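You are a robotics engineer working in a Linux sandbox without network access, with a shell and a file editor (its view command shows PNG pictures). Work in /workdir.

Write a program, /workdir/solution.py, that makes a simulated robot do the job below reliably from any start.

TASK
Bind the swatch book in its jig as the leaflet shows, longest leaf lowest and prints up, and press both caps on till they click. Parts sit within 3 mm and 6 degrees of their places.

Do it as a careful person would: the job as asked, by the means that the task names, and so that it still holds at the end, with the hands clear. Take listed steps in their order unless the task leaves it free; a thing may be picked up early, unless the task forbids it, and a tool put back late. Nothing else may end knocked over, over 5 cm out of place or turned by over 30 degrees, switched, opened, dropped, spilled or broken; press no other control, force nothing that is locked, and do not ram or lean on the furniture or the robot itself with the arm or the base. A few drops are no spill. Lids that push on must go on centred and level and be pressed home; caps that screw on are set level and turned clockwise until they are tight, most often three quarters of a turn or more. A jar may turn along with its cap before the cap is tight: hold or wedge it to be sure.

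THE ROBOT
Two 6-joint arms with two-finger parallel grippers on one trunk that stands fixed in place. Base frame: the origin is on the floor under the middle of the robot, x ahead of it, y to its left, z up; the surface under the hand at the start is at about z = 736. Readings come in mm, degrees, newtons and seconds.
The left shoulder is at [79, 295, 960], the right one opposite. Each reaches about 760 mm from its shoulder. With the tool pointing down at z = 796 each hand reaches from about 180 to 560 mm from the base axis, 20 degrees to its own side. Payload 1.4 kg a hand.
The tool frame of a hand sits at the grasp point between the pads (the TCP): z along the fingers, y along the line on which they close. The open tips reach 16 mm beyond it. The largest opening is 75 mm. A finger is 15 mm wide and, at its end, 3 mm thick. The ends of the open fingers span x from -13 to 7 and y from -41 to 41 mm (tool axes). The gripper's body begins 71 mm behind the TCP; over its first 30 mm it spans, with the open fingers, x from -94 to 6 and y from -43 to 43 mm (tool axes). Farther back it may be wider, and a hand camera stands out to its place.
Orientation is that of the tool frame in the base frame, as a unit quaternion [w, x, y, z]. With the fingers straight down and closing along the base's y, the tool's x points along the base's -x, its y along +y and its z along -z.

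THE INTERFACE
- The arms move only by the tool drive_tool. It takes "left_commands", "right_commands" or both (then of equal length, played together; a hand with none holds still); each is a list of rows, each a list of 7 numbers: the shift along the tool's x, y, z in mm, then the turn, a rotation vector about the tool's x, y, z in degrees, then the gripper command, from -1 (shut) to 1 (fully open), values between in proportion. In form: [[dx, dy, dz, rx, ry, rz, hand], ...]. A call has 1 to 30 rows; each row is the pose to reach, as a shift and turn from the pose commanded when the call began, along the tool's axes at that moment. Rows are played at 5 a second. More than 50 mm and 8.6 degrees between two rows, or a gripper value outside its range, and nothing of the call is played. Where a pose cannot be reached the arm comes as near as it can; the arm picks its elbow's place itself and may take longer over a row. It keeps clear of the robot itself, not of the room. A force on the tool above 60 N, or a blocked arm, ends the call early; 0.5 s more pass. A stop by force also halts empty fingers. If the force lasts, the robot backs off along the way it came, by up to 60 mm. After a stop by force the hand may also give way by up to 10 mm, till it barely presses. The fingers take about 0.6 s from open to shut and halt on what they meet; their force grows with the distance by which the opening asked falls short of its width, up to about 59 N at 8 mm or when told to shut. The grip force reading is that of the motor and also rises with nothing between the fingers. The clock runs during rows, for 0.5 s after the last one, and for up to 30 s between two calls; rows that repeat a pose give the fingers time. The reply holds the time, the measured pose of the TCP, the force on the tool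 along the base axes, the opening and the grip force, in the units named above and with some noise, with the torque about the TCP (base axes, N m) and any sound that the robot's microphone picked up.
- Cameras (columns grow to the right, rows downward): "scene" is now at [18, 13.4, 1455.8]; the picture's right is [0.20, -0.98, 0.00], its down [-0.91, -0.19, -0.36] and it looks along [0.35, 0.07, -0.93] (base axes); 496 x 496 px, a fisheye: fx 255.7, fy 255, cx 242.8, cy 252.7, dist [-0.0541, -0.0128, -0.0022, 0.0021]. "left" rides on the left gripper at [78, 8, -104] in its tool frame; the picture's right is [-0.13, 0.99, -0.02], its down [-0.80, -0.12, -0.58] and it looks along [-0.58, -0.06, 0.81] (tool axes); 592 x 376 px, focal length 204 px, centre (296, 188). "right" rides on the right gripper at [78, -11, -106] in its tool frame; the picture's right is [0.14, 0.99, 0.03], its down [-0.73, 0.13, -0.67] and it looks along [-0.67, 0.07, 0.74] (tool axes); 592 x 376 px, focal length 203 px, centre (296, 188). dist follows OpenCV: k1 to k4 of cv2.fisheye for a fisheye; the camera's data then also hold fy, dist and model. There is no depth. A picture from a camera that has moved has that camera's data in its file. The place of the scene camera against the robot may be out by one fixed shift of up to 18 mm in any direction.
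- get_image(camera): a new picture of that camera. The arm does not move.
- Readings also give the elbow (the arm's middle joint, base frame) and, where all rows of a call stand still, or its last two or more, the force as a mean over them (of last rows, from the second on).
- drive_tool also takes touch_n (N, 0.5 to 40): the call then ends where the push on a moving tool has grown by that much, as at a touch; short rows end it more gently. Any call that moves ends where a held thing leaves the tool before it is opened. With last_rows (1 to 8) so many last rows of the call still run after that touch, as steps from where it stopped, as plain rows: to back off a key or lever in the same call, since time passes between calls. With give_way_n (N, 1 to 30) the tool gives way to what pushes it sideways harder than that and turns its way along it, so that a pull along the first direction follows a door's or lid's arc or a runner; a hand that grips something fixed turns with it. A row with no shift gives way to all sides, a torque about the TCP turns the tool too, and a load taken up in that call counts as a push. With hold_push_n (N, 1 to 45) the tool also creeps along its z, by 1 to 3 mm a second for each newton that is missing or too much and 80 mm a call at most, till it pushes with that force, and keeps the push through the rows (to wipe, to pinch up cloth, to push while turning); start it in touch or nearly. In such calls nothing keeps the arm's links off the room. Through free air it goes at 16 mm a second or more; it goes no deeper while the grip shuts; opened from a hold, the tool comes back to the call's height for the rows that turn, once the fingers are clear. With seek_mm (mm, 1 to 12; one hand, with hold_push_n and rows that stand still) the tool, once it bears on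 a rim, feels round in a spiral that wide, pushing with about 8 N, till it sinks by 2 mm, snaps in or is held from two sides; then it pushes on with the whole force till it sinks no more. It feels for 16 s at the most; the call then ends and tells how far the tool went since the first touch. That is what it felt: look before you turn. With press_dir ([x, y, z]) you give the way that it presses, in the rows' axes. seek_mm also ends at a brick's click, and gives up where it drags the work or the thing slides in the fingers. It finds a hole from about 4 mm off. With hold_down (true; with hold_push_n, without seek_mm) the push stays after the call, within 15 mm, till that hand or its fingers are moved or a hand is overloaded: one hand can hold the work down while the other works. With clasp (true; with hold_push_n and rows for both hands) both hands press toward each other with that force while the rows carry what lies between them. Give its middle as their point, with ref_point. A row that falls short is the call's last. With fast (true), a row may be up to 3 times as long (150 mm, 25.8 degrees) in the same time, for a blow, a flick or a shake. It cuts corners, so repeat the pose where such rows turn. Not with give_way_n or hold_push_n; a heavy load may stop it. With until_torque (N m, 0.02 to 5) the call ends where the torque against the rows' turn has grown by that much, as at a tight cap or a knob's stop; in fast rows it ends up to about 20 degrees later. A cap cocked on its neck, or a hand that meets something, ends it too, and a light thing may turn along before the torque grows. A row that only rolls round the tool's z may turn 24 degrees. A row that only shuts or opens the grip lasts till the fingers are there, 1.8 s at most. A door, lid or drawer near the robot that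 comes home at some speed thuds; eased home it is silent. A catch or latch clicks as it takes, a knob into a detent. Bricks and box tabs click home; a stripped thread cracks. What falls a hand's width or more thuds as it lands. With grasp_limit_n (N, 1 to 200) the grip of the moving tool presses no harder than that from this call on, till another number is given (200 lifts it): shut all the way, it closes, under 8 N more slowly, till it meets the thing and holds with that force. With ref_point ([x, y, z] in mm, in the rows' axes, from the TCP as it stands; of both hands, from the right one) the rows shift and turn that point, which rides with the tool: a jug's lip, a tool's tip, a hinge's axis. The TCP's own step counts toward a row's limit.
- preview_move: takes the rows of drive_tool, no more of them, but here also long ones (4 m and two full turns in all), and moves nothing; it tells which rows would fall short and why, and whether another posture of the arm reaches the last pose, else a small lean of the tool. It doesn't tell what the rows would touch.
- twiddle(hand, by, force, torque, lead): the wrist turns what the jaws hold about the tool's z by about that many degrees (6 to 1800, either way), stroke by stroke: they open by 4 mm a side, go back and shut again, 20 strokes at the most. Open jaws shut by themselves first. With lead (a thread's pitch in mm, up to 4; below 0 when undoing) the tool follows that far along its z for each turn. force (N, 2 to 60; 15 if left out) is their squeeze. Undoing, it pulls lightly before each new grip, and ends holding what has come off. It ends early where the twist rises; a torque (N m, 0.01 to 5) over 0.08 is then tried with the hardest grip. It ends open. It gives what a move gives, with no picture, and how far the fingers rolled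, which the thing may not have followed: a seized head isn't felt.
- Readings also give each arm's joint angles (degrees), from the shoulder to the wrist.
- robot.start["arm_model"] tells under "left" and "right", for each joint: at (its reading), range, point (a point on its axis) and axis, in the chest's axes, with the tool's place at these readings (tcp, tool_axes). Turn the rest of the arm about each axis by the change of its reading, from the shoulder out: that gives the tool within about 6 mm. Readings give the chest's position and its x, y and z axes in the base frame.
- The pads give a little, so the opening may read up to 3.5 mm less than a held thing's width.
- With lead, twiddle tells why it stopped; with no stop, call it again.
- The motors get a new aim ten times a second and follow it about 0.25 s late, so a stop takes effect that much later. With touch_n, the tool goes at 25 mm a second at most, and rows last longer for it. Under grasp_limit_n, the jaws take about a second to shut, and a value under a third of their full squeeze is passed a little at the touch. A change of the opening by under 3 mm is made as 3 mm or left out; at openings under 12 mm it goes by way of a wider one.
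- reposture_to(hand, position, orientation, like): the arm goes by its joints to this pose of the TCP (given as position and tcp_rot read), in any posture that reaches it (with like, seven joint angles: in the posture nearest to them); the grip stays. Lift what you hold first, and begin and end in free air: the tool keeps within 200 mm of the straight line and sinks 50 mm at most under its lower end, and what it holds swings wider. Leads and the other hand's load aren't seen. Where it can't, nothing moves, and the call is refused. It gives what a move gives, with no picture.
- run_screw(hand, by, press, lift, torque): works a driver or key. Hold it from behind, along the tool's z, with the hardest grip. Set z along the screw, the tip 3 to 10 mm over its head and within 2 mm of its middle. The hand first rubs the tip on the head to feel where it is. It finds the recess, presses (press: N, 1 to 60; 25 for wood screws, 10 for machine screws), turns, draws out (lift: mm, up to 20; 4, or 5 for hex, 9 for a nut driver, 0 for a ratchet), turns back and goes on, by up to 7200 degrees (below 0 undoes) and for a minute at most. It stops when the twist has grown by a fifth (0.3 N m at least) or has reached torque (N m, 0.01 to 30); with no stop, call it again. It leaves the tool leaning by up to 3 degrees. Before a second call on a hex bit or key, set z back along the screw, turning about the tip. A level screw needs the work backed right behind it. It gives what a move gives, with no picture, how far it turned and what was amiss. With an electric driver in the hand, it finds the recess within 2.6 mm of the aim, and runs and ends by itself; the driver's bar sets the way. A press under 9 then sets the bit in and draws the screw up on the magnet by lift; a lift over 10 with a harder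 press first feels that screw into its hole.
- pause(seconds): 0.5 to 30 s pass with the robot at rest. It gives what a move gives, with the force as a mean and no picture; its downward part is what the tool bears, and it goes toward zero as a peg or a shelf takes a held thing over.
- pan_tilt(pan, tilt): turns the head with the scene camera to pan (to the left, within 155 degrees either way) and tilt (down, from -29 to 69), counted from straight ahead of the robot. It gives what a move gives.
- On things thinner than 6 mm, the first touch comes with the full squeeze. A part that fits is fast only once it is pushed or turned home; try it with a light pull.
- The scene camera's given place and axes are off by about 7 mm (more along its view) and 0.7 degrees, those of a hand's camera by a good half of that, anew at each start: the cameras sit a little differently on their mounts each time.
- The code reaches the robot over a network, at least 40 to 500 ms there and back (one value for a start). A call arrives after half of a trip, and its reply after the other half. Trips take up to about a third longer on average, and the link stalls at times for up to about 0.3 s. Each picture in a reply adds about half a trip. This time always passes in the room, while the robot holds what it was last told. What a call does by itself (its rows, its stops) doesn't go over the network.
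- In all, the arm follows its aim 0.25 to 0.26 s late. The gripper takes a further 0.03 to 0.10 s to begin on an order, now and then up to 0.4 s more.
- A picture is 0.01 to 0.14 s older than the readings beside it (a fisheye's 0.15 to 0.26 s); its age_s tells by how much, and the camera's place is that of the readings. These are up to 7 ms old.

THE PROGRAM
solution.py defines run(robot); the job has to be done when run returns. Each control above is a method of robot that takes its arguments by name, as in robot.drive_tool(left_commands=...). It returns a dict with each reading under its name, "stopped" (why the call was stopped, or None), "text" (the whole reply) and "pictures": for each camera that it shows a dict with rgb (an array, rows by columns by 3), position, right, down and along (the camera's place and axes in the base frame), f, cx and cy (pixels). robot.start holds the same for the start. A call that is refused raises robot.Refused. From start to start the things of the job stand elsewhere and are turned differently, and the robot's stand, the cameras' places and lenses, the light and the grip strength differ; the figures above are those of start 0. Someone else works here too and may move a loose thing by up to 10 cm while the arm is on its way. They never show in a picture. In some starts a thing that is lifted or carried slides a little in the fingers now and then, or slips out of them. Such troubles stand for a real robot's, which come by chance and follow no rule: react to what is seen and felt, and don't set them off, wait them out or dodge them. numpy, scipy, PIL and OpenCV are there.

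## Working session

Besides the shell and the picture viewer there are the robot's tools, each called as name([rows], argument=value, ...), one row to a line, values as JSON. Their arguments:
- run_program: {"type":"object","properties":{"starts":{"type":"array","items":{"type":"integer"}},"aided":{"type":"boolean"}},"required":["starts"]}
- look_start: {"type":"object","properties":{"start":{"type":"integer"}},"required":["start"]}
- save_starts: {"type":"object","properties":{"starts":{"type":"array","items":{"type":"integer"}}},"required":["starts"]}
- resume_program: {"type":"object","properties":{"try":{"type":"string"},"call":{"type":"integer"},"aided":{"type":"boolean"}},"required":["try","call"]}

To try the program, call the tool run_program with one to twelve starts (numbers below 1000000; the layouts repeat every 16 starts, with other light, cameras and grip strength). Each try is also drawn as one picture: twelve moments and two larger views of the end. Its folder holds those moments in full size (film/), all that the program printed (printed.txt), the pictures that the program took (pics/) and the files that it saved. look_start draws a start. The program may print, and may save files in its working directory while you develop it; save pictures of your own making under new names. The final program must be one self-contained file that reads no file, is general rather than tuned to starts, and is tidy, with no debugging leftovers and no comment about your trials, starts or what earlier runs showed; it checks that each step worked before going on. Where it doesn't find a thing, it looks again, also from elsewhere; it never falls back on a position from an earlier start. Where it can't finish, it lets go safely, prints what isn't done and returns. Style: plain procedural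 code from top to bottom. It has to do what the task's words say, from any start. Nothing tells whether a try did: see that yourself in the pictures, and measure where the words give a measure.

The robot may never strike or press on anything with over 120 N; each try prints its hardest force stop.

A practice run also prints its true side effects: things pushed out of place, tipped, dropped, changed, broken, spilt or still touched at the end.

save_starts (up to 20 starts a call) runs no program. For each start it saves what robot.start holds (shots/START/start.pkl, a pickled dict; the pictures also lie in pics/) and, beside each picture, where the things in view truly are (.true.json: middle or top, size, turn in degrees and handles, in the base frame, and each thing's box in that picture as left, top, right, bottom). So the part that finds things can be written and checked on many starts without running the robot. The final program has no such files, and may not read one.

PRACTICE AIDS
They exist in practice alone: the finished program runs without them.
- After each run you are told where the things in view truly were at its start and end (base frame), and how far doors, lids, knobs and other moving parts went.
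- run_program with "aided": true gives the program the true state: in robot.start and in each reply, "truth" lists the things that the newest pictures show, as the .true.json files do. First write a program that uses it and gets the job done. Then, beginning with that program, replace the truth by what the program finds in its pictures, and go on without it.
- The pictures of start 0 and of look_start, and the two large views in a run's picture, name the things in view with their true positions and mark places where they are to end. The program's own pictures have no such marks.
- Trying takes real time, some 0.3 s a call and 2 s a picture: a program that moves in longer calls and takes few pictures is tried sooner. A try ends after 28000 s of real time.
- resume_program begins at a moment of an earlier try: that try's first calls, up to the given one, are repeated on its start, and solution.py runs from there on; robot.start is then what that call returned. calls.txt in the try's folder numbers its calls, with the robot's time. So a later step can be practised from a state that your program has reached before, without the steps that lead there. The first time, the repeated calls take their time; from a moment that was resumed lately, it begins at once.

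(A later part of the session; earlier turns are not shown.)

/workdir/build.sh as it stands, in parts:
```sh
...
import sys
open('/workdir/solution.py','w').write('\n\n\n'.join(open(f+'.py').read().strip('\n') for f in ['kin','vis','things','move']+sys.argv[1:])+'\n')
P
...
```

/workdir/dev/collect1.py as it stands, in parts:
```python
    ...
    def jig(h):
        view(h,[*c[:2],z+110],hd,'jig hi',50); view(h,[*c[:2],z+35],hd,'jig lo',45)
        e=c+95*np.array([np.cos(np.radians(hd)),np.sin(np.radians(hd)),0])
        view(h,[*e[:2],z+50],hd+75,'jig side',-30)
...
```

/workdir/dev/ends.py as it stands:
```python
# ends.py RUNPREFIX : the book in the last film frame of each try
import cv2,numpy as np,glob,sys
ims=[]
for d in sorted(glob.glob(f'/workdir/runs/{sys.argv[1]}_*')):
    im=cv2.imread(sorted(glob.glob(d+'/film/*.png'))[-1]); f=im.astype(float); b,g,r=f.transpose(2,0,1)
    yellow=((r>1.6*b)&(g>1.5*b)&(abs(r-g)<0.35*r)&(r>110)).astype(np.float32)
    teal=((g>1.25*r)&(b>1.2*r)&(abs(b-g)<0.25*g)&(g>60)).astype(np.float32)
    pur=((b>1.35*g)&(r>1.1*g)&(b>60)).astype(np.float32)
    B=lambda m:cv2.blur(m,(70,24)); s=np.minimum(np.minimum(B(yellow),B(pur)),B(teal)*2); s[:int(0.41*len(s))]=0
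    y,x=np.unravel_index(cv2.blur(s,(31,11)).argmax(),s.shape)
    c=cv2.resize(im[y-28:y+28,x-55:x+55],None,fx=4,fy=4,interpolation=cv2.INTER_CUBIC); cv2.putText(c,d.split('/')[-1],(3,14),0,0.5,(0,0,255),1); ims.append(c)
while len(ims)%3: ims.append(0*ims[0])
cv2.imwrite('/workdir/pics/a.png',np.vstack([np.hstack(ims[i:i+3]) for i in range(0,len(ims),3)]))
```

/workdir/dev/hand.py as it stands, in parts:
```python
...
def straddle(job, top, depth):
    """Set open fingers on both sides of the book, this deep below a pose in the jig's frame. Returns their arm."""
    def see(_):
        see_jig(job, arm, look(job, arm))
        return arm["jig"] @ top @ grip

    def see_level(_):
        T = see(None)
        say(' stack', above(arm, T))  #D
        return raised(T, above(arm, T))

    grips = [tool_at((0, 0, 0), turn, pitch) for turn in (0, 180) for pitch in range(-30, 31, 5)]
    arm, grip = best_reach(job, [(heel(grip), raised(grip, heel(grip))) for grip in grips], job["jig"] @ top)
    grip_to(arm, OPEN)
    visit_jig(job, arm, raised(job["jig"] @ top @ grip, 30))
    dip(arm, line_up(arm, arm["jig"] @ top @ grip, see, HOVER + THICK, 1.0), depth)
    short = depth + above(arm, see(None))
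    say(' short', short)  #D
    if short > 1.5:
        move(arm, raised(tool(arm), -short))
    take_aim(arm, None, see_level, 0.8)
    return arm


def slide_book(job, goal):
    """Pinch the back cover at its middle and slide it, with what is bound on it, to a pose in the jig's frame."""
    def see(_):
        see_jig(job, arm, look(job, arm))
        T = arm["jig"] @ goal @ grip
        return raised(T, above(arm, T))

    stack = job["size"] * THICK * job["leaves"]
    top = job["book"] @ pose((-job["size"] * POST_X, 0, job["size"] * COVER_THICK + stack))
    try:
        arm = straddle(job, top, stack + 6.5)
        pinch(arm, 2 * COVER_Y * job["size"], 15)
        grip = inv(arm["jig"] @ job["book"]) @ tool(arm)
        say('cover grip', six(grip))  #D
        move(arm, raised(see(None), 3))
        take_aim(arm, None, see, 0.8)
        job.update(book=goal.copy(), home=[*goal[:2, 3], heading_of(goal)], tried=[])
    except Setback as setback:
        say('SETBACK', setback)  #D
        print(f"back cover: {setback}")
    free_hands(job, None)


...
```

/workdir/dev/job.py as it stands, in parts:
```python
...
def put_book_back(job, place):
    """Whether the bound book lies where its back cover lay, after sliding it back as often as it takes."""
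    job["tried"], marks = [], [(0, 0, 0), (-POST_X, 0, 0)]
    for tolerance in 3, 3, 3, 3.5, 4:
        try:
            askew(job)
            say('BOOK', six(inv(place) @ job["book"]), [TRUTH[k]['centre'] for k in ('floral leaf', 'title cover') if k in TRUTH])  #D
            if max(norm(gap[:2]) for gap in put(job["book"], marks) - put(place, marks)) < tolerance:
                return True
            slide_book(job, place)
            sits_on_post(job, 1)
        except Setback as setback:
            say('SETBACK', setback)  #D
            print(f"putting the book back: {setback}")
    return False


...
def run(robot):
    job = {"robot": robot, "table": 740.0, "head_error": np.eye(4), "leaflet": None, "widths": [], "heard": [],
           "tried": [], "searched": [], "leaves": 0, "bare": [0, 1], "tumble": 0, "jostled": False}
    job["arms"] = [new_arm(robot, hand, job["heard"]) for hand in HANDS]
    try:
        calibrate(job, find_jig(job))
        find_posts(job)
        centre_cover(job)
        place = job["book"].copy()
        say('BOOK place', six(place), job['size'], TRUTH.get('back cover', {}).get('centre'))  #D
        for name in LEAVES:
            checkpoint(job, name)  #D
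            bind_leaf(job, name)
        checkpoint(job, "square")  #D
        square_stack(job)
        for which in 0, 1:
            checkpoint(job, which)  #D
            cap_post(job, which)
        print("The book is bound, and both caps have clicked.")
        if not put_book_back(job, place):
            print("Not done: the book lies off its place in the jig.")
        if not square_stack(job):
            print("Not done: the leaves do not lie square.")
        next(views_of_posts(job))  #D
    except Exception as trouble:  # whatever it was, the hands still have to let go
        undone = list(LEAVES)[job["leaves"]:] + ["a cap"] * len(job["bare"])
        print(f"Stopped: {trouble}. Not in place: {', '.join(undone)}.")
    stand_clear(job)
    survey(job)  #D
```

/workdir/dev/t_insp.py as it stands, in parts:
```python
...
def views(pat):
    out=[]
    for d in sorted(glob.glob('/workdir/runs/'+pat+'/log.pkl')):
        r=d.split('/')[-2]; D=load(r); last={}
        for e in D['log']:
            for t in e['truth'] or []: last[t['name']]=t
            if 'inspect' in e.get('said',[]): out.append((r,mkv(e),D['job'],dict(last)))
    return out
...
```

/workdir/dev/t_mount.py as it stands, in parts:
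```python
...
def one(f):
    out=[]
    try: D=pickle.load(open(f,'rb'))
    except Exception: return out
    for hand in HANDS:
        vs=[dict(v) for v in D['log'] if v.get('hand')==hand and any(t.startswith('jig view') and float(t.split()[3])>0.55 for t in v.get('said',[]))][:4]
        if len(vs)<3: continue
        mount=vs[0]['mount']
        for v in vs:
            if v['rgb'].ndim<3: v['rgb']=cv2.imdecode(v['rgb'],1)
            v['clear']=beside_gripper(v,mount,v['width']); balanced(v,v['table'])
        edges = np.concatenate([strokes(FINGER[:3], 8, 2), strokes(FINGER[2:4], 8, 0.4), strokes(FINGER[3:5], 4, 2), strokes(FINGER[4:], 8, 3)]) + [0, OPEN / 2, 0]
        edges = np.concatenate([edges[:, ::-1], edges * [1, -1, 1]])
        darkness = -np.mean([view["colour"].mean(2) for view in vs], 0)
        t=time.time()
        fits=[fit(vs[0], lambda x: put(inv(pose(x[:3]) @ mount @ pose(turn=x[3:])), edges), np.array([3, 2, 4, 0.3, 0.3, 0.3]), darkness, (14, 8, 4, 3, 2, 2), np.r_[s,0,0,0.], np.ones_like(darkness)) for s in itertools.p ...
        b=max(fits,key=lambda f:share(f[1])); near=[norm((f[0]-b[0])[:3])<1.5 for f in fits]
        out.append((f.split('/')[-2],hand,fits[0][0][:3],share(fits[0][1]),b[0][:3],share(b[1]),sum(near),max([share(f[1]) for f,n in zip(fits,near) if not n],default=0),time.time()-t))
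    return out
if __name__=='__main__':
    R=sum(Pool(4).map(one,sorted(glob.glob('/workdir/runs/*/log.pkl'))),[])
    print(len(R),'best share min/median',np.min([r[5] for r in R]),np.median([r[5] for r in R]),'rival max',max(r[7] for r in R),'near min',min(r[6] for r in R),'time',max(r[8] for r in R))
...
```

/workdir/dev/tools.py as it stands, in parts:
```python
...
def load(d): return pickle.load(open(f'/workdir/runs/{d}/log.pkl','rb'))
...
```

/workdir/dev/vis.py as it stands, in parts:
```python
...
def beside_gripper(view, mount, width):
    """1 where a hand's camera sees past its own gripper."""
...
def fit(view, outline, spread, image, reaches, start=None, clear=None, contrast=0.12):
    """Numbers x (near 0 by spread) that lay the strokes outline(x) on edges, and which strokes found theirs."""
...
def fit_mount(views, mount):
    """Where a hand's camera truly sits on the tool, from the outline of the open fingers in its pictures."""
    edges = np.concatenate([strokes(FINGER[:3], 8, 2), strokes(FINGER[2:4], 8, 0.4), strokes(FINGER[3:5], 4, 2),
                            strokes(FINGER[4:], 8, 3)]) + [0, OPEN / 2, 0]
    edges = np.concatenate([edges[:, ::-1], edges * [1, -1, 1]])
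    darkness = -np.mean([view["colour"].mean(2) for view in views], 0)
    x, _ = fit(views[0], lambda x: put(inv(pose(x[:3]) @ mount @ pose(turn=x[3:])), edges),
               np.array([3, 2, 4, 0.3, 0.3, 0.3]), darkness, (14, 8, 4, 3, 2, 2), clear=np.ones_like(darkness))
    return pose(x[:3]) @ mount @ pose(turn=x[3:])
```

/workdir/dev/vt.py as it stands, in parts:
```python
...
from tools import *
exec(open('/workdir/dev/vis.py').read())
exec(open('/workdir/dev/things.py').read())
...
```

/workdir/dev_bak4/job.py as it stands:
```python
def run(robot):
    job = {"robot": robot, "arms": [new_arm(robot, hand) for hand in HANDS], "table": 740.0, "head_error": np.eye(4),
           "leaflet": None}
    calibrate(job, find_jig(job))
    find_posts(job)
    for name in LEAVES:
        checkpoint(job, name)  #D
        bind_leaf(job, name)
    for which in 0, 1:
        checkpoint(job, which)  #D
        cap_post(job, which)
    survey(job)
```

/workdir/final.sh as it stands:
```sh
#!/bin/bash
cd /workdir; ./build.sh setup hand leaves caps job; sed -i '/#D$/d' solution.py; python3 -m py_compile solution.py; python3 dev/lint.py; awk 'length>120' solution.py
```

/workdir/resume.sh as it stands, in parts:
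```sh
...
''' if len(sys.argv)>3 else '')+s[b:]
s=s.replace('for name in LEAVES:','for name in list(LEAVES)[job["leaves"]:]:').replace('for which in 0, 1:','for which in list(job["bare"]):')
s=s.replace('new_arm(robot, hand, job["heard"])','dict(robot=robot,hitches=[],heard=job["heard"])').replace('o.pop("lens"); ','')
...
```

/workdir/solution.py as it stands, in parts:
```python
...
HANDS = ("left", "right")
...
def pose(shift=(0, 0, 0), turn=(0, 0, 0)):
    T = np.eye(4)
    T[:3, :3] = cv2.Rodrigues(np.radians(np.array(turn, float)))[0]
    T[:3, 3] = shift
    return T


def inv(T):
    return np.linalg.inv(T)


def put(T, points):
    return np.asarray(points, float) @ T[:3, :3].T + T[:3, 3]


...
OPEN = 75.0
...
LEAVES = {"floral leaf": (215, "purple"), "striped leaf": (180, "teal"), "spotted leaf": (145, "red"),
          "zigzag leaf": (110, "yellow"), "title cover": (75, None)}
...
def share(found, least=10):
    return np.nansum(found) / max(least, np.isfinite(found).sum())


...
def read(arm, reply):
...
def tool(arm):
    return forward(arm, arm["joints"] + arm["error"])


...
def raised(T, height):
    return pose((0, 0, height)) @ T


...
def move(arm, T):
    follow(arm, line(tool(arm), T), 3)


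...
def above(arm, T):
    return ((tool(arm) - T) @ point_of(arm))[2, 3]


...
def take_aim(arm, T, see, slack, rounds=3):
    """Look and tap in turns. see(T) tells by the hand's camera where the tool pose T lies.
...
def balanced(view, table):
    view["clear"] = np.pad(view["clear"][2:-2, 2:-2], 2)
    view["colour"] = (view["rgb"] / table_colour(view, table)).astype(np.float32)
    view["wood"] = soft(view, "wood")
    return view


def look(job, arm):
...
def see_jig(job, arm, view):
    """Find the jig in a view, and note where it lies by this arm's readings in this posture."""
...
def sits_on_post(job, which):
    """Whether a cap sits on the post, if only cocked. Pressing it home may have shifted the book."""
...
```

View /workdir/pics/a.png

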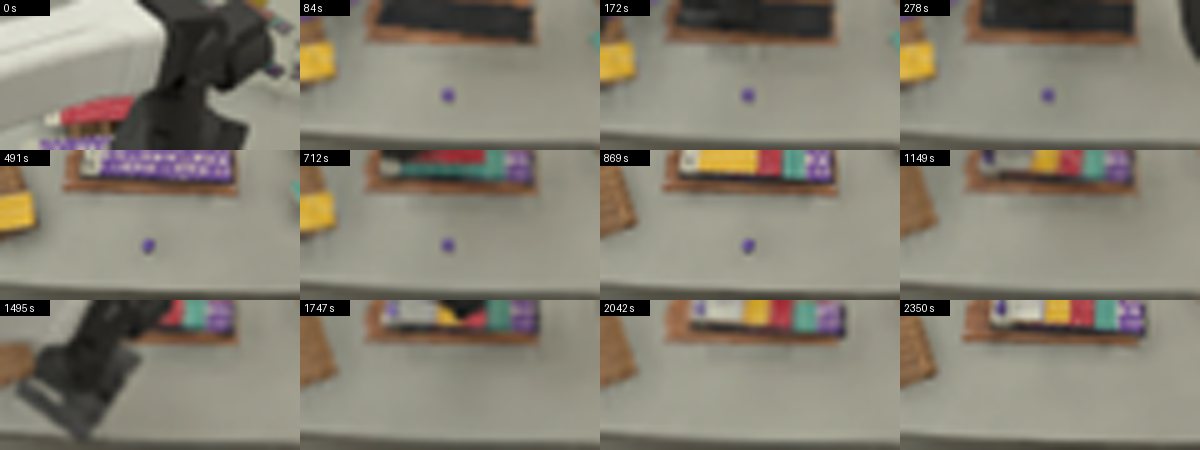

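```bash
cd /workdir && sed -i "s/    except Exception: return out/    except Exception: return out\n    if not isinstance(D,dict) or 'log' not in D: return out/; s/Pool(4)/Pool(2)/; s#runs/\*/log.pkl#runs/0[4-9]*/log.pkl#" dev/t_mount.py && (OMP_NUM_THREADS=1 OPENBLAS_NUM_THREADS=1 timeout 600 python3 dev/t_mount.py > /tmp/mount.txt 2>&1 &) ; ./resume.sh 094_start8027 1 x && python3 - <<'E'
s=open('/workdir/solution.py').read()
a=s.index('        for name in list(LEAVES)[job["leaves"]:]:'); b=s.index('        if not put_book_back(job, place):')
s=s[:a]+'''        place=pose((92.2,-3.5,4),(0,0,-0.9)); job["bare"]=[]; job["heard"].append("snap"); job["book"]=place.copy()
        for arm in job["arms"]: arm["opening"]=OPEN
        say('BOOK sits', sits_on_post(job, 1))
'''+s[b:]
s=s.replace('for tolerance in 3, 3, 3, 3.5, 4:','for tolerance in 3, 3, 3:')
s=s.replace('''        T = arm["jig"] @ goal @ grip
''','''        T = arm["jig"] @ goal @ grip
        say('BOOK slide jig', six(inv(job["jig"]) @ arm["jig"]), LOG[-1]['jq'], TRUTH['title cover']['centre'])
''')
open('/workdir/solution.py','w').write(s)
E
python3 -m py_compile solution.py
```

```text
['581']
```

resume_program(try="093_start8027", call=1138, aided=true)

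```text
start 8027: the program ran to its end; ended at 2870 s after 242 calls; force stops 0; side effects: none; picture: runs/095_start8027/film.png
truly, at the start (base frame, mm): floral swatch leaf middle [490.0, 263.0, 771.0], turned -67.0 degrees; striped swatch leaf middle [450.0, -300.0, 771.0], turned 111.0 degrees; spotted swatch leaf middle [572.0, 298.0, 771.0], turned -67.0 degrees; zigzag swatch leaf middle [394.0, 239.0, 771.0], turned -80.0 degrees; title cover middle [539.0, -267.0, 771.0], turned -56.0 degrees; post cap middle [351.0, 10.0, 756.0], turned -2.0 degrees; back cover middle [484.0, 0.0, 776.0], turned -98.0 degrees; long leaf rest middle [490.0, 263.0, 759.0], turned -67.0 degrees; short leaf rest middle [494.0, -284.0, 759.0], turned -69.0 degrees
truly, at the end (base frame, mm): floral swatch leaf middle [488.0, -1.0, 766.0], turned -95.0 degrees; striped swatch leaf middle [489.0, 18.0, 770.0], turned -95.0 degrees; spotted swatch leaf middle [491.0, 36.0, 774.0], turned -95.0 degrees; zigzag swatch leaf middle [493.0, 54.0, 779.0], turned -94.0 degrees; title cover middle [494.0, 73.0, 783.0], turned -94.0 degrees; post cap middle [481.0, 100.0, 793.0], turned -124.0 degrees; post cap middle [510.0, 97.0, 793.0], turned 130.0 degrees; short leaf rest middle [490.0, -287.0, 759.0], turned -69.0 degrees; long leaf rest middle [495.0, 264.0, 759.0], turned -67.0 degrees
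```

```bash
cd /workdir && cp dev/final_089.py solution.py; grep -E 'BOOK|on post|SETBACK|Not done' runs/095_start8027/printed.txt | cut -c1-110; tail -22 /tmp/mount.txt
```

```text
#9 on post 1 [-20.6   0.2  -3.2   0.1   0.1   0. ]
#9 BOOK sits True
#16 BOOK [-20.6   0.2   0.    0.    0.   -0.7] [[486.0, -20.0, 766.0], [490.0, 55.0, 783.0]]
#38 BOOK slide jig [-0.1  0.4 -2.4 -1.9 -0.4  0.1] 0.54 [491.0, 55.0, 783.0]
#40 BOOK slide jig [-49.8  -0.2  -1.8   0.1  -0.2   0.2] 0.646 [489.0, 65.0, 782.0]
#49 BOOK slide jig [-51.2   0.   -2.9   0.2  -0.2   0.3] 0.631 [488.0, 65.0, 782.0]
#58 BOOK slide jig [-54.3   0.5  -2.8  -0.9  -0.3   0.3] 0.631 [489.0, 64.0, 782.0]
#76 on post 0.955 [-11.8   1.3  -3.1   0.1   0.5  -0. ]
#83 BOOK [-11.8   1.3   0.    0.    0.    2.3] [[489.0, -12.0, 766.0], [490.0, 63.0, 783.0]]
#100 BOOK slide jig [ 1.6  3.3 -7.5 -1.4  2.4  2.3] 0.544 [490.0, 63.0, 783.0]
#102 BOOK slide jig [-32.6   1.1  -3.9   0.3  -0.2   0.4] 0.812 [490.0, 69.0, 783.0]
#111 BOOK slide jig [-37.3  -0.2  -3.3   0.2  -0.2   0.3] 0.714 [489.0, 68.0, 782.0]
#120 BOOK slide jig [-37.3  -0.   -3.4   0.   -0.3   0.3] 0.706 [490.0, 68.0, 782.0]
#137 on post 1 [-6.7  4.  -3.   0.   0.4 -0. ]
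#144 BOOK [-6.7  4.   0.   0.   0.   2.8] [[489.0, -7.0, 766.0], [489.0, 68.0, 782.0]]
#186 BOOK slide jig [-41.7   0.2  -3.7   1.5  -0.4   0.1] 0.575 [488.0, 67.0, 782.0]
#188 BOOK slide jig [-36.6   0.9  -3.8  -0.   -0.2  -0.1] 0.671 [493.0, 72.0, 783.0]
#197 BOOK slide jig [-33.8   0.2  -3.5   0.5  -0.3   0.1] 0.684 [494.0, 73.0, 783.0]
#206 BOOK slide jig [-34.7   0.3  -3.    0.2  -0.3   0. ] 0.722 [494.0, 73.0, 783.0]
#223 on post 1 [-2.5 -3.6 -2.7 -0.1  0.1 -0. ]
Not done: the book lies off its place in the jig.
44 best share min/median 1.0 1.0 rival max 0.5 near min 14 time 0.17162847518920898
094_start8020 left [-1.6  5.6 -1.1] 0.50 [-6.1  7.2  6. ] 1.00 14 0.50
```

```bash
cd /workdir && python3 - <<'E'
def sub(p,old,new):
    s=open(p).read(); assert s.count(old)==1,(p,old); open(p,'w').write(s.replace(old,new))
sub('dev/vis.py','''    x, _ = fit(views[0], lambda x: put(inv(pose(x[:3]) @ mount @ pose(turn=x[3:])), edges),
               np.array([3, 2, 4, 0.3, 0.3, 0.3]), darkness, (14, 8, 4, 3, 2, 2), clear=np.ones_like(darkness))
''','''    fits = [fit(views[0], lambda x: put(inv(pose(x[:3]) @ mount @ pose(turn=x[3:])), edges),
                np.array([3, 2, 4, 0.3, 0.3, 0.3]), darkness, (14, 8, 4, 3, 2, 2), np.r_[shift, np.zeros(3)],
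                np.ones_like(darkness)) for shift in itertools.product((0, -6, 6), repeat=3)]
    x, _ = max(fits, key=lambda fit: share(fit[1]))
''')
sub('dev/hand.py','''    def see(_):
        see_jig(job, arm, look(job, arm))
        T = arm["jig"] @ goal @ grip
        return raised(T, above(arm, T))

''','''    def level(T):
        return raised(T, above(arm, T))

''')
sub('dev/hand.py','''        grip = inv(arm["jig"] @ job["book"]) @ tool(arm)
        say('cover grip', six(grip))  #D
        move(arm, raised(see(None), 3))
        take_aim(arm, None, see, 0.8)
''','''        T = job["jig"] @ goal @ inv(job["jig"] @ job["book"]) @ tool(arm)
        move(arm, raised(level(T), 3))
        take_aim(arm, T, level, 0.8)
''')
sub('dev/hand.py','''    """Set open fingers on both sides of the book, this deep below a pose in the jig's frame. Returns their arm."""
    def see(_):
        see_jig(job, arm, look(job, arm))
''','''    """Set open fingers on both sides of the book, this deep below a pose in the jig's frame. Returns their arm.

    From there the book may hide the jig's end, so a view counts for little along the jig."""
    def see(_):
        see_jig(job, arm, look(job, arm))
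        along = (inv(job["jig"]) @ arm["jig"])[0, 3]
        arm["jig"] = arm["jig"] @ pose((np.clip(along, -8, 8) - along, 0, 0))
''')
E
./final.sh; grep -n -E 'say\(|#D|pickle|TRUTH|checkpoint' solution.py; cp solution.py dev/final_096.py; diff dev/final_093.py solution.py | grep '^>' ; python3 - <<'E'
import pickle,cv2,sys,numpy as np
sys.path.insert(0,'/workdir/dev'); from final_096 import *
D=pickle.load(open('/workdir/runs/094_start8020/log.pkl','rb'))
for hand in HANDS:
    vs=[dict(v) for v in D['log'] if v.get('hand')==hand and any(t.startswith('jig view') for t in v.get('said',[]))][:4]
    for v in vs:
        v['rgb']=cv2.imdecode(v['rgb'],1); v['clear']=beside_gripper(v,v['mount'],v['width']); balanced(v,v['table'])
    print(hand,(fit_mount(vs,vs[0]['mount'])-vs[0]['mount'])[:3,3].round(1))
E
```

```text
unused set()
long [] 2034 lines
>     fits = [fit(views[0], lambda x: put(inv(pose(x[:3]) @ mount @ pose(turn=x[3:])), edges),
>                 np.array([3, 2, 4, 0.3, 0.3, 0.3]), darkness, (14, 8, 4, 3, 2, 2), np.r_[shift, np.zeros(3)],
>                 np.ones_like(darkness)) for shift in itertools.product((0, -6, 6), repeat=3)]
>     x, _ = max(fits, key=lambda fit: share(fit[1]))
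>     """Set open fingers on both sides of the book, this deep below a pose in the jig's frame. Returns their arm.
> 
>     From there the book may hide the jig's end, so a view counts for little along the jig."""
>         along = (inv(job["jig"]) @ arm["jig"])[0, 3]
>         arm["jig"] = arm["jig"] @ pose((np.clip(along, -8, 8) - along, 0, 0))
>     def level(T):
>         T = job["jig"] @ goal @ inv(job["jig"] @ job["book"]) @ tool(arm)
>         move(arm, raised(level(T), 3))
>         take_aim(arm, T, level, 0.8)
left [-6.1  7.2  6. ]
right [4.3 1.  1.4]
```

run_program(starts=[8020,8027,9003,9007,9008,9012,9006,9009,9010,9013,9000,9005])

```text
start 8020: the program ran to its end; ended at 1357 s after 626 calls; force stops 0; side effects: none; picture: runs/096_start8020/film.png
truly, at the start (base frame, mm): floral swatch leaf middle [495.0, 236.0, 767.0], turned -95.0 degrees; striped swatch leaf middle [393.0, -297.0, 768.0], turned 93.0 degrees; spotted swatch leaf middle [590.0, 228.0, 767.0], turned -95.0 degrees; zigzag swatch leaf middle [394.0, 226.0, 767.0], turned -91.0 degrees; title cover middle [482.0, -295.0, 768.0], turned -87.0 degrees; post cap middle [417.0, -444.0, 752.0], turned 65.0 degrees; post cap middle [551.0, -132.0, 752.0], turned -157.0 degrees; short leaf rest middle [439.0, -295.0, 755.0], turned -87.0 degrees; long leaf rest middle [495.0, 236.0, 755.0], turned -95.0 degrees
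truly, at the end (base frame, mm): floral swatch leaf middle [489.0, -5.0, 762.0], turned -90.0 degrees; striped swatch leaf middle [489.0, 13.0, 765.0], turned -91.0 degrees; spotted swatch leaf middle [490.0, 31.0, 769.0], turned -90.0 degrees; zigzag swatch leaf middle [490.0, 49.0, 773.0], turned -90.0 degrees; title cover middle [491.0, 67.0, 777.0], turned -90.0 degrees; post cap middle [506.0, 92.0, 785.0], turned 109.0 degrees; post cap middle [477.0, 92.0, 787.0], turned 52.0 degrees; short leaf rest middle [439.0, -295.0, 755.0], turned -87.0 degrees; long leaf rest middle [495.0, 236.0, 755.0], turned -95.0 degrees
The book is bound, and both caps have clicked.

start 8027: the program ran to its end; ended at 1544 s after 701 calls; force stops 0; side effects: none; picture: runs/096_start8027/film.png
truly, at the start (base frame, mm): floral swatch leaf middle [490.0, 263.0, 771.0], turned -67.0 degrees; striped swatch leaf middle [450.0, -300.0, 771.0], turned 111.0 degrees; spotted swatch leaf middle [572.0, 298.0, 771.0], turned -67.0 degrees; zigzag swatch leaf middle [394.0, 239.0, 771.0], turned -80.0 degrees; title cover middle [539.0, -267.0, 771.0], turned -56.0 degrees; post cap middle [351.0, 10.0, 756.0], turned -2.0 degrees; back cover middle [484.0, 0.0, 776.0], turned -98.0 degrees; long leaf rest middle [490.0, 263.0, 759.0], turned -67.0 degrees; short leaf rest middle [494.0, -284.0, 759.0], turned -69.0 degrees
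truly, at the end (base frame, mm): floral swatch leaf middle [487.0, 3.0, 766.0], turned -93.0 degrees; striped swatch leaf middle [488.0, 21.0, 770.0], turned -93.0 degrees; spotted swatch leaf middle [489.0, 40.0, 774.0], turned -92.0 degrees; zigzag swatch leaf middle [490.0, 58.0, 779.0], turned -93.0 degrees; title cover middle [492.0, 77.0, 783.0], turned -92.0 degrees; post cap middle [477.0, 104.0, 793.0], turned -112.0 degrees; post cap middle [507.0, 102.0, 793.0], turned 122.0 degrees; short leaf rest middle [499.0, -280.0, 759.0], turned -69.0 degrees; long leaf rest middle [495.0, 265.0, 759.0], turned -67.0 degrees
The book is bound, and both caps have clicked.

start 9003: the simulator could not run this start; take another

start 9007: the simulator could not run this start; take another

start 9008: the program ran to its end; ended at 1422 s after 971 calls; force stops 0; side effects: none; picture: runs/096_start9008/film.png
truly, at the start (base frame, mm): floral swatch leaf middle [366.0, 336.0, 757.0], turned -69.0 degrees; striped swatch leaf middle [312.0, -209.0, 758.0], turned 80.0 degrees; spotted swatch leaf middle [452.0, 369.0, 753.0], turned -70.0 degrees; zigzag swatch leaf middle [281.0, 303.0, 741.0], turned -69.0 degrees; title cover middle [419.0, -199.0, 758.0], turned 99.0 degrees; post cap middle [290.0, -21.0, 744.0], turned -54.0 degrees; post cap middle [566.0, -248.0, 744.0], turned 26.0 degrees; long leaf rest middle [405.0, 380.0, 745.0], turned -20.0 degrees; short leaf rest middle [377.0, -206.0, 746.0], turned -83.0 degrees
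truly, at the end (base frame, mm): floral swatch leaf middle [380.0, 77.0, 754.0], turned -93.0 degrees; striped swatch leaf middle [382.0, 96.0, 758.0], turned -93.0 degrees; spotted swatch leaf middle [382.0, 114.0, 762.0], turned -93.0 degrees; zigzag swatch leaf middle [383.0, 133.0, 766.0], turned -93.0 degrees; title cover middle [384.0, 152.0, 771.0], turned -94.0 degrees; long leaf rest middle [401.0, 384.0, 745.0], turned -19.0 degrees; short leaf rest middle [377.0, -206.0, 746.0], turned -83.0 degrees
title cover: stopped in row 6 (left hand): the held thing left the tool; the commanded pose is now the measured one
The book is bound, and both caps have clicked.

start 9012: the program ran to its end; ended at 1410 s after 615 calls; force stops 0; side effects: none; picture: runs/096_start9012/film.png
truly, at the start (base frame, mm): floral swatch leaf middle [495.0, 236.0, 767.0], turned -95.0 degrees; striped swatch leaf middle [393.0, -297.0, 768.0], turned 93.0 degrees; spotted swatch leaf middle [590.0, 228.0, 767.0], turned -95.0 degrees; zigzag swatch leaf middle [394.0, 226.0, 767.0], turned -91.0 degrees; title cover middle [482.0, -295.0, 768.0], turned -87.0 degrees; post cap middle [417.0, -444.0, 752.0], turned 65.0 degrees; post cap middle [551.0, -132.0, 752.0], turned -157.0 degrees; short leaf rest middle [439.0, -295.0, 755.0], turned -87.0 degrees; long leaf rest middle [495.0, 236.0, 755.0], turned -95.0 degrees
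truly, at the end (base frame, mm): floral swatch leaf middle [489.0, -5.0, 761.0], turned -91.0 degrees; striped swatch leaf middle [488.0, 13.0, 766.0], turned -91.0 degrees; spotted swatch leaf middle [489.0, 31.0, 770.0], turned -91.0 degrees; zigzag swatch leaf middle [489.0, 49.0, 774.0], turned -91.0 degrees; title cover middle [489.0, 67.0, 778.0], turned -91.0 degrees; post cap middle [504.0, 92.0, 788.0], turned 113.0 degrees; post cap middle [475.0, 92.0, 788.0], turned 62.0 degrees; short leaf rest middle [439.0, -295.0, 755.0], turned -87.0 degrees; long leaf rest middle [495.0, 236.0, 755.0], turned -95.0 degrees
The book is bound, and both caps have clicked.

start 9006: the program ran to its end; ended at 1192 s after 703 calls; force stops 0; side effects: none; picture: runs/096_start9006/film.png
truly, at the start (base frame, mm): floral swatch leaf middle [455.0, 244.0, 760.0], turned -62.0 degrees; striped swatch leaf middle [386.0, -241.0, 760.0], turned 82.0 degrees; spotted swatch leaf middle [539.0, 289.0, 760.0], turned -62.0 degrees; zigzag swatch leaf middle [371.0, 199.0, 760.0], turned -62.0 degrees; title cover middle [471.0, -255.0, 760.0], turned -99.0 degrees; post cap middle [304.0, -202.0, 744.0], turned 29.0 degrees; post cap middle [412.0, 95.0, 744.0], turned -7.0 degrees; long leaf rest middle [455.0, 244.0, 748.0], turned -62.0 degrees; back cover middle [475.0, -11.0, 765.0], turned -93.0 degrees; short leaf rest middle [430.0, -247.0, 747.0], turned -98.0 degrees
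truly, at the end (base frame, mm): floral swatch leaf middle [474.0, -8.0, 754.0], turned -93.0 degrees; striped swatch leaf middle [475.0, 11.0, 759.0], turned -93.0 degrees; spotted swatch leaf middle [476.0, 30.0, 763.0], turned -93.0 degrees; zigzag swatch leaf middle [476.0, 48.0, 767.0], turned -94.0 degrees; title cover middle [478.0, 66.0, 771.0], turned -94.0 degrees; post cap middle [494.0, 92.0, 782.0], turned 48.0 degrees; post cap middle [465.0, 93.0, 782.0], turned 45.0 degrees; long leaf rest middle [455.0, 244.0, 748.0], turned -62.0 degrees; short leaf rest middle [431.0, -247.0, 747.0], turned -98.0 degrees
The book is bound, and both caps have clicked.

start 9009: the program ran to its end; ended at 1470 s after 692 calls; force stops 0; side effects: none; picture: runs/096_start9009/film.png
truly, at the start (base frame, mm): floral swatch leaf middle [445.0, 367.0, 772.0], turned -82.0 degrees; striped swatch leaf middle [531.0, -214.0, 771.0], turned 94.0 degrees; spotted swatch leaf middle [536.0, 379.0, 772.0], turned -82.0 degrees; zigzag swatch leaf middle [354.0, 354.0, 772.0], turned -82.0 degrees; title cover middle [616.0, -205.0, 771.0], turned 96.0 degrees; post cap middle [529.0, 51.0, 755.0], turned 79.0 degrees; post cap middle [348.0, -33.0, 755.0], turned -95.0 degrees; long leaf rest middle [445.0, 367.0, 759.0], turned -82.0 degrees; short leaf rest middle [574.0, -211.0, 759.0], turned -86.0 degrees
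truly, at the end (base frame, mm): floral swatch leaf middle [465.0, 88.0, 761.0], turned -85.0 degrees; striped swatch leaf middle [462.0, 105.0, 765.0], turned -85.0 degrees; spotted swatch leaf middle [461.0, 121.0, 769.0], turned -85.0 degrees; zigzag swatch leaf middle [461.0, 138.0, 772.0], turned -85.0 degrees; title cover middle [459.0, 155.0, 776.0], turned -86.0 degrees; post cap middle [470.0, 179.0, 785.0], turned 39.0 degrees; post cap middle [444.0, 177.0, 785.0], turned 174.0 degrees; long leaf rest middle [447.0, 367.0, 759.0], turned -82.0 degrees
striped leaf: stopped in row 25 (left hand): the held thing left the tool; the commanded pose is now the measured one
striped leaf: the fingers did not get into place
cap: not where it was expected
The book is bound, and both caps have clicked.

start 9010: the program ran to its end; ended at 1333 s after 989 calls; force stops 0; side effects: none; picture: runs/096_start9010/film.png
truly, at the start (base frame, mm): floral swatch leaf middle [289.0, 464.0, 757.0], turned -73.0 degrees; striped swatch leaf middle [372.0, -198.0, 759.0], turned 75.0 degrees; spotted swatch leaf middle [375.0, 490.0, 754.0], turned -72.0 degrees; zigzag swatch leaf middle [202.0, 438.0, 750.0], turned -75.0 degrees; title cover middle [465.0, -223.0, 759.0], turned 68.0 degrees; post cap middle [443.0, 72.0, 744.0], turned -15.0 degrees; post cap middle [281.0, 13.0, 744.0], turned 123.0 degrees; short leaf rest middle [417.0, -210.0, 747.0], turned -105.0 degrees; long leaf rest middle [346.0, 455.0, 746.0], turned -108.0 degrees; back cover middle [371.0, 123.0, 760.0], turned -83.0 degrees
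truly, at the end (base frame, mm): floral swatch leaf middle [370.0, 125.0, 750.0], turned -84.0 degrees; striped swatch leaf middle [368.0, 143.0, 754.0], turned -83.0 degrees; spotted swatch leaf middle [366.0, 161.0, 758.0], turned -83.0 degrees; zigzag swatch leaf middle [364.0, 178.0, 762.0], turned -84.0 degrees; title cover middle [362.0, 195.0, 766.0], turned -84.0 degrees; long leaf rest middle [346.0, 455.0, 746.0], turned -108.0 degrees; short leaf rest middle [417.0, -210.0, 747.0], turned -105.0 degrees; back cover middle [371.0, 123.0, 760.0], turned -83.0 degrees
zigzag leaf: stopped in row 17 (left hand): the held thing left the tool; the commanded pose is now the measured one
The book is bound, and both caps have clicked.

start 9013: the program ran to its end; ended at 1284 s after 920 calls; force stops 0; side effects: none; picture: runs/096_start9013/film.png
truly, at the start (base frame, mm): floral swatch leaf middle [328.0, 395.0, 759.0], turned -92.0 degrees; striped swatch leaf middle [291.0, -244.0, 758.0], turned 78.0 degrees; spotted swatch leaf middle [424.0, 392.0, 759.0], turned -92.0 degrees; zigzag swatch leaf middle [234.0, 398.0, 759.0], turned -110.0 degrees; title cover middle [374.0, -262.0, 758.0], turned 90.0 degrees; post cap middle [619.0, -208.0, 743.0], turned -4.0 degrees; post cap middle [529.0, 33.0, 743.0], turned -134.0 degrees; long leaf rest middle [328.0, 395.0, 747.0], turned -92.0 degrees; back cover middle [390.0, 52.0, 759.0], turned -85.0 degrees; short leaf rest middle [334.0, -253.0, 746.0], turned -102.0 degrees; leaflet middle [685.0, 116.0, 870.0], turned -90.0 degrees
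truly, at the end (base frame, mm): floral swatch leaf middle [389.0, 54.0, 749.0], turned -85.0 degrees; striped swatch leaf middle [387.0, 72.0, 753.0], turned -85.0 degrees; spotted swatch leaf middle [385.0, 89.0, 757.0], turned -85.0 degrees; zigzag swatch leaf middle [383.0, 106.0, 761.0], turned -85.0 degrees; title cover middle [382.0, 124.0, 765.0], turned -85.0 degrees; long leaf rest middle [328.0, 395.0, 747.0], turned -92.0 degrees; short leaf rest middle [334.0, -253.0, 746.0], turned -102.0 degrees
striped leaf: not where it was expected
The book is bound, and both caps have clicked.

start 9000: the program ran to its end; ended at 1324 s after 582 calls; force stops 0; side effects: none; picture: runs/096_start9000/film.png
truly, at the start (base frame, mm): floral swatch leaf middle [493.0, 255.0, 761.0], turned -102.0 degrees; striped swatch leaf middle [477.0, -331.0, 760.0], turned 72.0 degrees; spotted swatch leaf middle [577.0, 237.0, 761.0], turned -102.0 degrees; zigzag swatch leaf middle [409.0, 274.0, 761.0], turned -102.0 degrees; title cover middle [556.0, -381.0, 760.0], turned -131.0 degrees; post cap middle [582.0, -497.0, 745.0], turned -155.0 degrees; post cap middle [548.0, -194.0, 745.0], turned -3.0 degrees; back cover middle [471.0, -61.0, 760.0], turned -88.0 degrees; long leaf rest middle [493.0, 255.0, 748.0], turned -102.0 degrees; short leaf rest middle [519.0, -355.0, 748.0], turned -126.0 degrees
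truly, at the end (base frame, mm): floral swatch leaf middle [470.0, -59.0, 751.0], turned -88.0 degrees; striped swatch leaf middle [469.0, -42.0, 755.0], turned -88.0 degrees; spotted swatch leaf middle [468.0, -25.0, 758.0], turned -88.0 degrees; zigzag swatch leaf middle [468.0, -8.0, 762.0], turned -88.0 degrees; title cover middle [467.0, 9.0, 766.0], turned -87.0 degrees; post cap middle [480.0, 33.0, 776.0], turned -92.0 degrees; post cap middle [453.0, 32.0, 776.0], turned -1.0 degrees; short leaf rest middle [520.0, -354.0, 748.0], turned -127.0 degrees; long leaf rest middle [493.0, 255.0, 748.0], turned -102.0 degrees
The book is bound, and both caps have clicked.

start 9005: the simulator could not run this start; take another
```

```bash
cd /workdir && cmp solution.py dev/final_096.py && echo same; ls -d runs/096_*; sed -i "s#    im=cv2.imread(sorted(glob.glob(d+'/film/\*.png'))\[-1\])#    if not glob.glob(d+'/film/*.png'): continue\n&#" dev/ends.py; python3 dev/ends.py 096
```

```text
same
runs/096_start8020
runs/096_start8027
runs/096_start9000
runs/096_start9003
runs/096_start9005
runs/096_start9006
runs/096_start9007
runs/096_start9008
runs/096_start9009
runs/096_start9010
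runs/096_start9012
runs/096_start9013
```

View /workdir/pics/a.png

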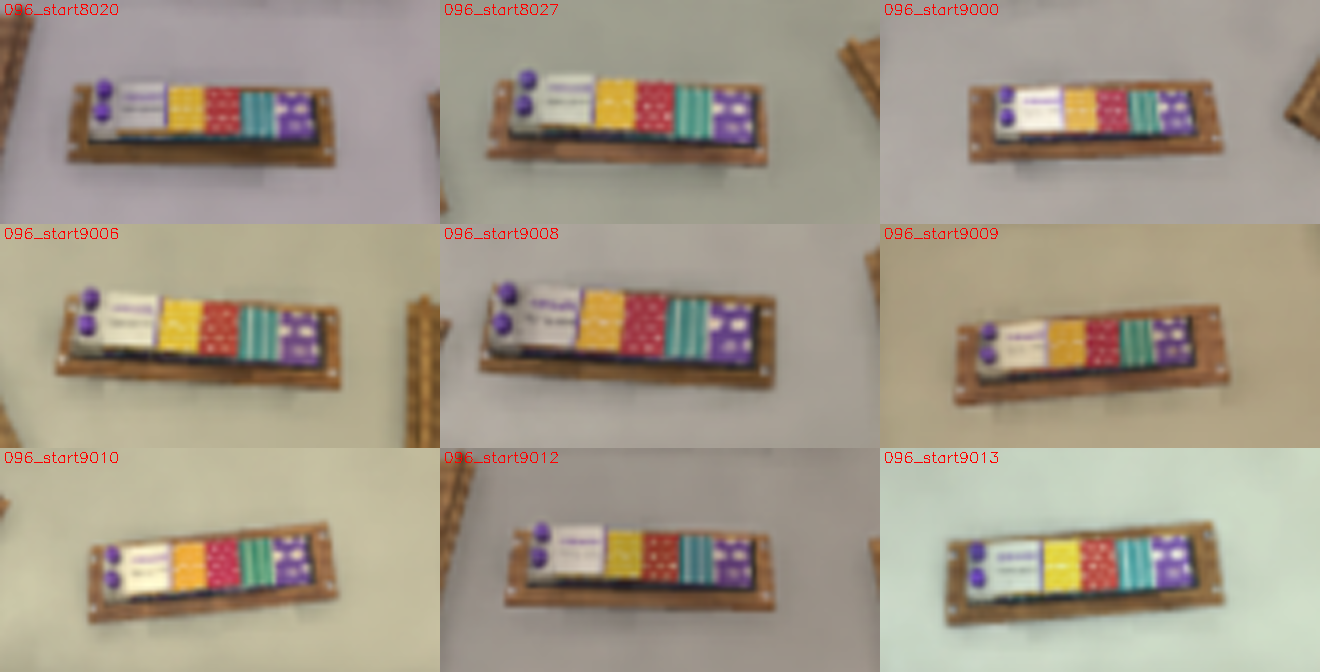

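```bash
cd /workdir && cmp solution.py dev/final_096.py && echo same && wc -l solution.py && ls
```

```text
same
2033 solution.py
__pycache__
build.sh
dev
dev_bak4
final.sh
mont.py
p.sh
pics
r5018.sh
resume.sh
runs
shots
solution.py
start0
tab.py
upto.sh
```

run_program(starts=[9019,9023,9021,9027], aided=false)

```text
start 9019: the program ran to its end; ended at 1763 s after 698 calls; force stops 0; side effects: none; picture: runs/097_start9019/film.png
truly, at the start (base frame, mm): floral swatch leaf middle [490.0, 263.0, 771.0], turned -67.0 degrees; striped swatch leaf middle [450.0, -300.0, 771.0], turned 111.0 degrees; spotted swatch leaf middle [572.0, 298.0, 771.0], turned -67.0 degrees; zigzag swatch leaf middle [394.0, 239.0, 771.0], turned -80.0 degrees; title cover middle [539.0, -267.0, 771.0], turned -56.0 degrees; post cap middle [351.0, 10.0, 756.0], turned -2.0 degrees; post cap middle [754.0, -247.0, 756.0], turned 69.0 degrees; long leaf rest middle [490.0, 263.0, 759.0], turned -67.0 degrees; short leaf rest middle [494.0, -284.0, 759.0], turned -69.0 degrees
truly, at the end (base frame, mm): floral swatch leaf middle [484.0, 3.0, 766.0], turned -94.0 degrees; striped swatch leaf middle [487.0, 21.0, 770.0], turned -94.0 degrees; spotted swatch leaf middle [489.0, 39.0, 774.0], turned -93.0 degrees; zigzag swatch leaf middle [490.0, 59.0, 779.0], turned -94.0 degrees; title cover middle [491.0, 77.0, 783.0], turned -94.0 degrees; post cap middle [478.0, 103.0, 793.0], turned -134.0 degrees; post cap middle [507.0, 102.0, 793.0], turned 114.0 degrees; short leaf rest middle [497.0, -282.0, 759.0], turned -69.0 degrees; long leaf rest middle [497.0, 266.0, 759.0], turned -67.0 degrees
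The book is bound, and both caps have clicked.

start 9023: the program ran to its end; ended at 1461 s after 768 calls; force stops 0; side effects: none; picture: runs/097_start9023/film.png
truly, at the start (base frame, mm): floral swatch leaf middle [529.0, 156.0, 757.0], turned -70.0 degrees; striped swatch leaf middle [421.0, -378.0, 757.0], turned 73.0 degrees; spotted swatch leaf middle [613.0, 187.0, 757.0], turned -70.0 degrees; zigzag swatch leaf middle [444.0, 126.0, 757.0], turned -70.0 degrees; title cover middle [510.0, -408.0, 757.0], turned -108.0 degrees; post cap middle [598.0, -326.0, 741.0], turned -83.0 degrees; post cap middle [389.0, -105.0, 741.0], turned -170.0 degrees; back cover middle [530.0, -109.0, 762.0], turned -93.0 degrees; short leaf rest middle [465.0, -391.0, 744.0], turned -107.0 degrees
truly, at the end (base frame, mm): floral swatch leaf middle [540.0, -113.0, 751.0], turned -94.0 degrees; striped swatch leaf middle [541.0, -94.0, 755.0], turned -94.0 degrees; spotted swatch leaf middle [543.0, -76.0, 760.0], turned -94.0 degrees; zigzag swatch leaf middle [545.0, -57.0, 764.0], turned -93.0 degrees; title cover middle [545.0, -39.0, 768.0], turned -95.0 degrees; post cap middle [532.0, -11.0, 779.0], turned 97.0 degrees; short leaf rest middle [465.0, -391.0, 744.0], turned -107.0 degrees
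The book is bound, and both caps have clicked.

start 9021: the program ran to its end; ended at 1522 s after 650 calls; force stops 0; side effects: none; picture: runs/097_start9021/film.png
truly, at the start (base frame, mm): floral swatch leaf middle [538.0, 334.0, 767.0], turned -68.0 degrees; striped swatch leaf middle [493.0, -352.0, 766.0], turned 100.0 degrees; spotted swatch leaf middle [624.0, 369.0, 767.0], turned -68.0 degrees; zigzag swatch leaf middle [430.0, 289.0, 767.0], turned -49.0 degrees; title cover middle [575.0, -346.0, 766.0], turned 117.0 degrees; post cap middle [578.0, -81.0, 752.0], turned -166.0 degrees; post cap middle [524.0, -201.0, 752.0], turned -107.0 degrees; short leaf rest middle [538.0, -362.0, 755.0], turned -63.0 degrees; long leaf rest middle [538.0, 334.0, 755.0], turned -68.0 degrees
truly, at the end (base frame, mm): floral swatch leaf middle [530.0, 7.0, 757.0], turned -93.0 degrees; striped swatch leaf middle [531.0, 24.0, 761.0], turned -93.0 degrees; spotted swatch leaf middle [532.0, 41.0, 765.0], turned -93.0 degrees; zigzag swatch leaf middle [533.0, 58.0, 769.0], turned -93.0 degrees; title cover middle [534.0, 75.0, 773.0], turned -93.0 degrees; post cap middle [549.0, 99.0, 783.0], turned -109.0 degrees; post cap middle [521.0, 101.0, 783.0], turned 74.0 degrees; short leaf rest middle [538.0, -362.0, 755.0], turned -63.0 degrees; long leaf rest middle [535.0, 331.0, 755.0], turned -67.0 degrees
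The book is bound, and both caps have clicked.

start 9027: the program ran to its end; ended at 1252 s after 800 calls; force stops 0; side effects: none; picture: runs/097_start9027/film.png
truly, at the start (base frame, mm): floral swatch leaf middle [348.0, 452.0, 769.0], turned -90.0 degrees; striped swatch leaf middle [431.0, -168.0, 766.0], turned 96.0 degrees; spotted swatch leaf middle [441.0, 451.0, 769.0], turned -90.0 degrees; zigzag swatch leaf middle [255.0, 456.0, 769.0], turned -112.0 degrees; title cover middle [507.0, -180.0, 766.0], turned 77.0 degrees; post cap middle [336.0, -68.0, 752.0], turned -131.0 degrees; post cap middle [501.0, -87.0, 752.0], turned 106.0 degrees; long leaf rest middle [348.0, 452.0, 756.0], turned -90.0 degrees; back cover middle [415.0, 135.0, 768.0], turned -83.0 degrees; short leaf rest middle [466.0, -172.0, 755.0], turned -103.0 degrees
truly, at the end (base frame, mm): floral swatch leaf middle [414.0, 139.0, 758.0], turned -83.0 degrees; striped swatch leaf middle [411.0, 156.0, 762.0], turned -84.0 degrees; spotted swatch leaf middle [409.0, 172.0, 766.0], turned -84.0 degrees; zigzag swatch leaf middle [408.0, 188.0, 770.0], turned -84.0 degrees; title cover middle [405.0, 205.0, 774.0], turned -84.0 degrees; long leaf rest middle [352.0, 448.0, 756.0], turned -90.0 degrees
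The book is bound, and both caps have clicked.
```

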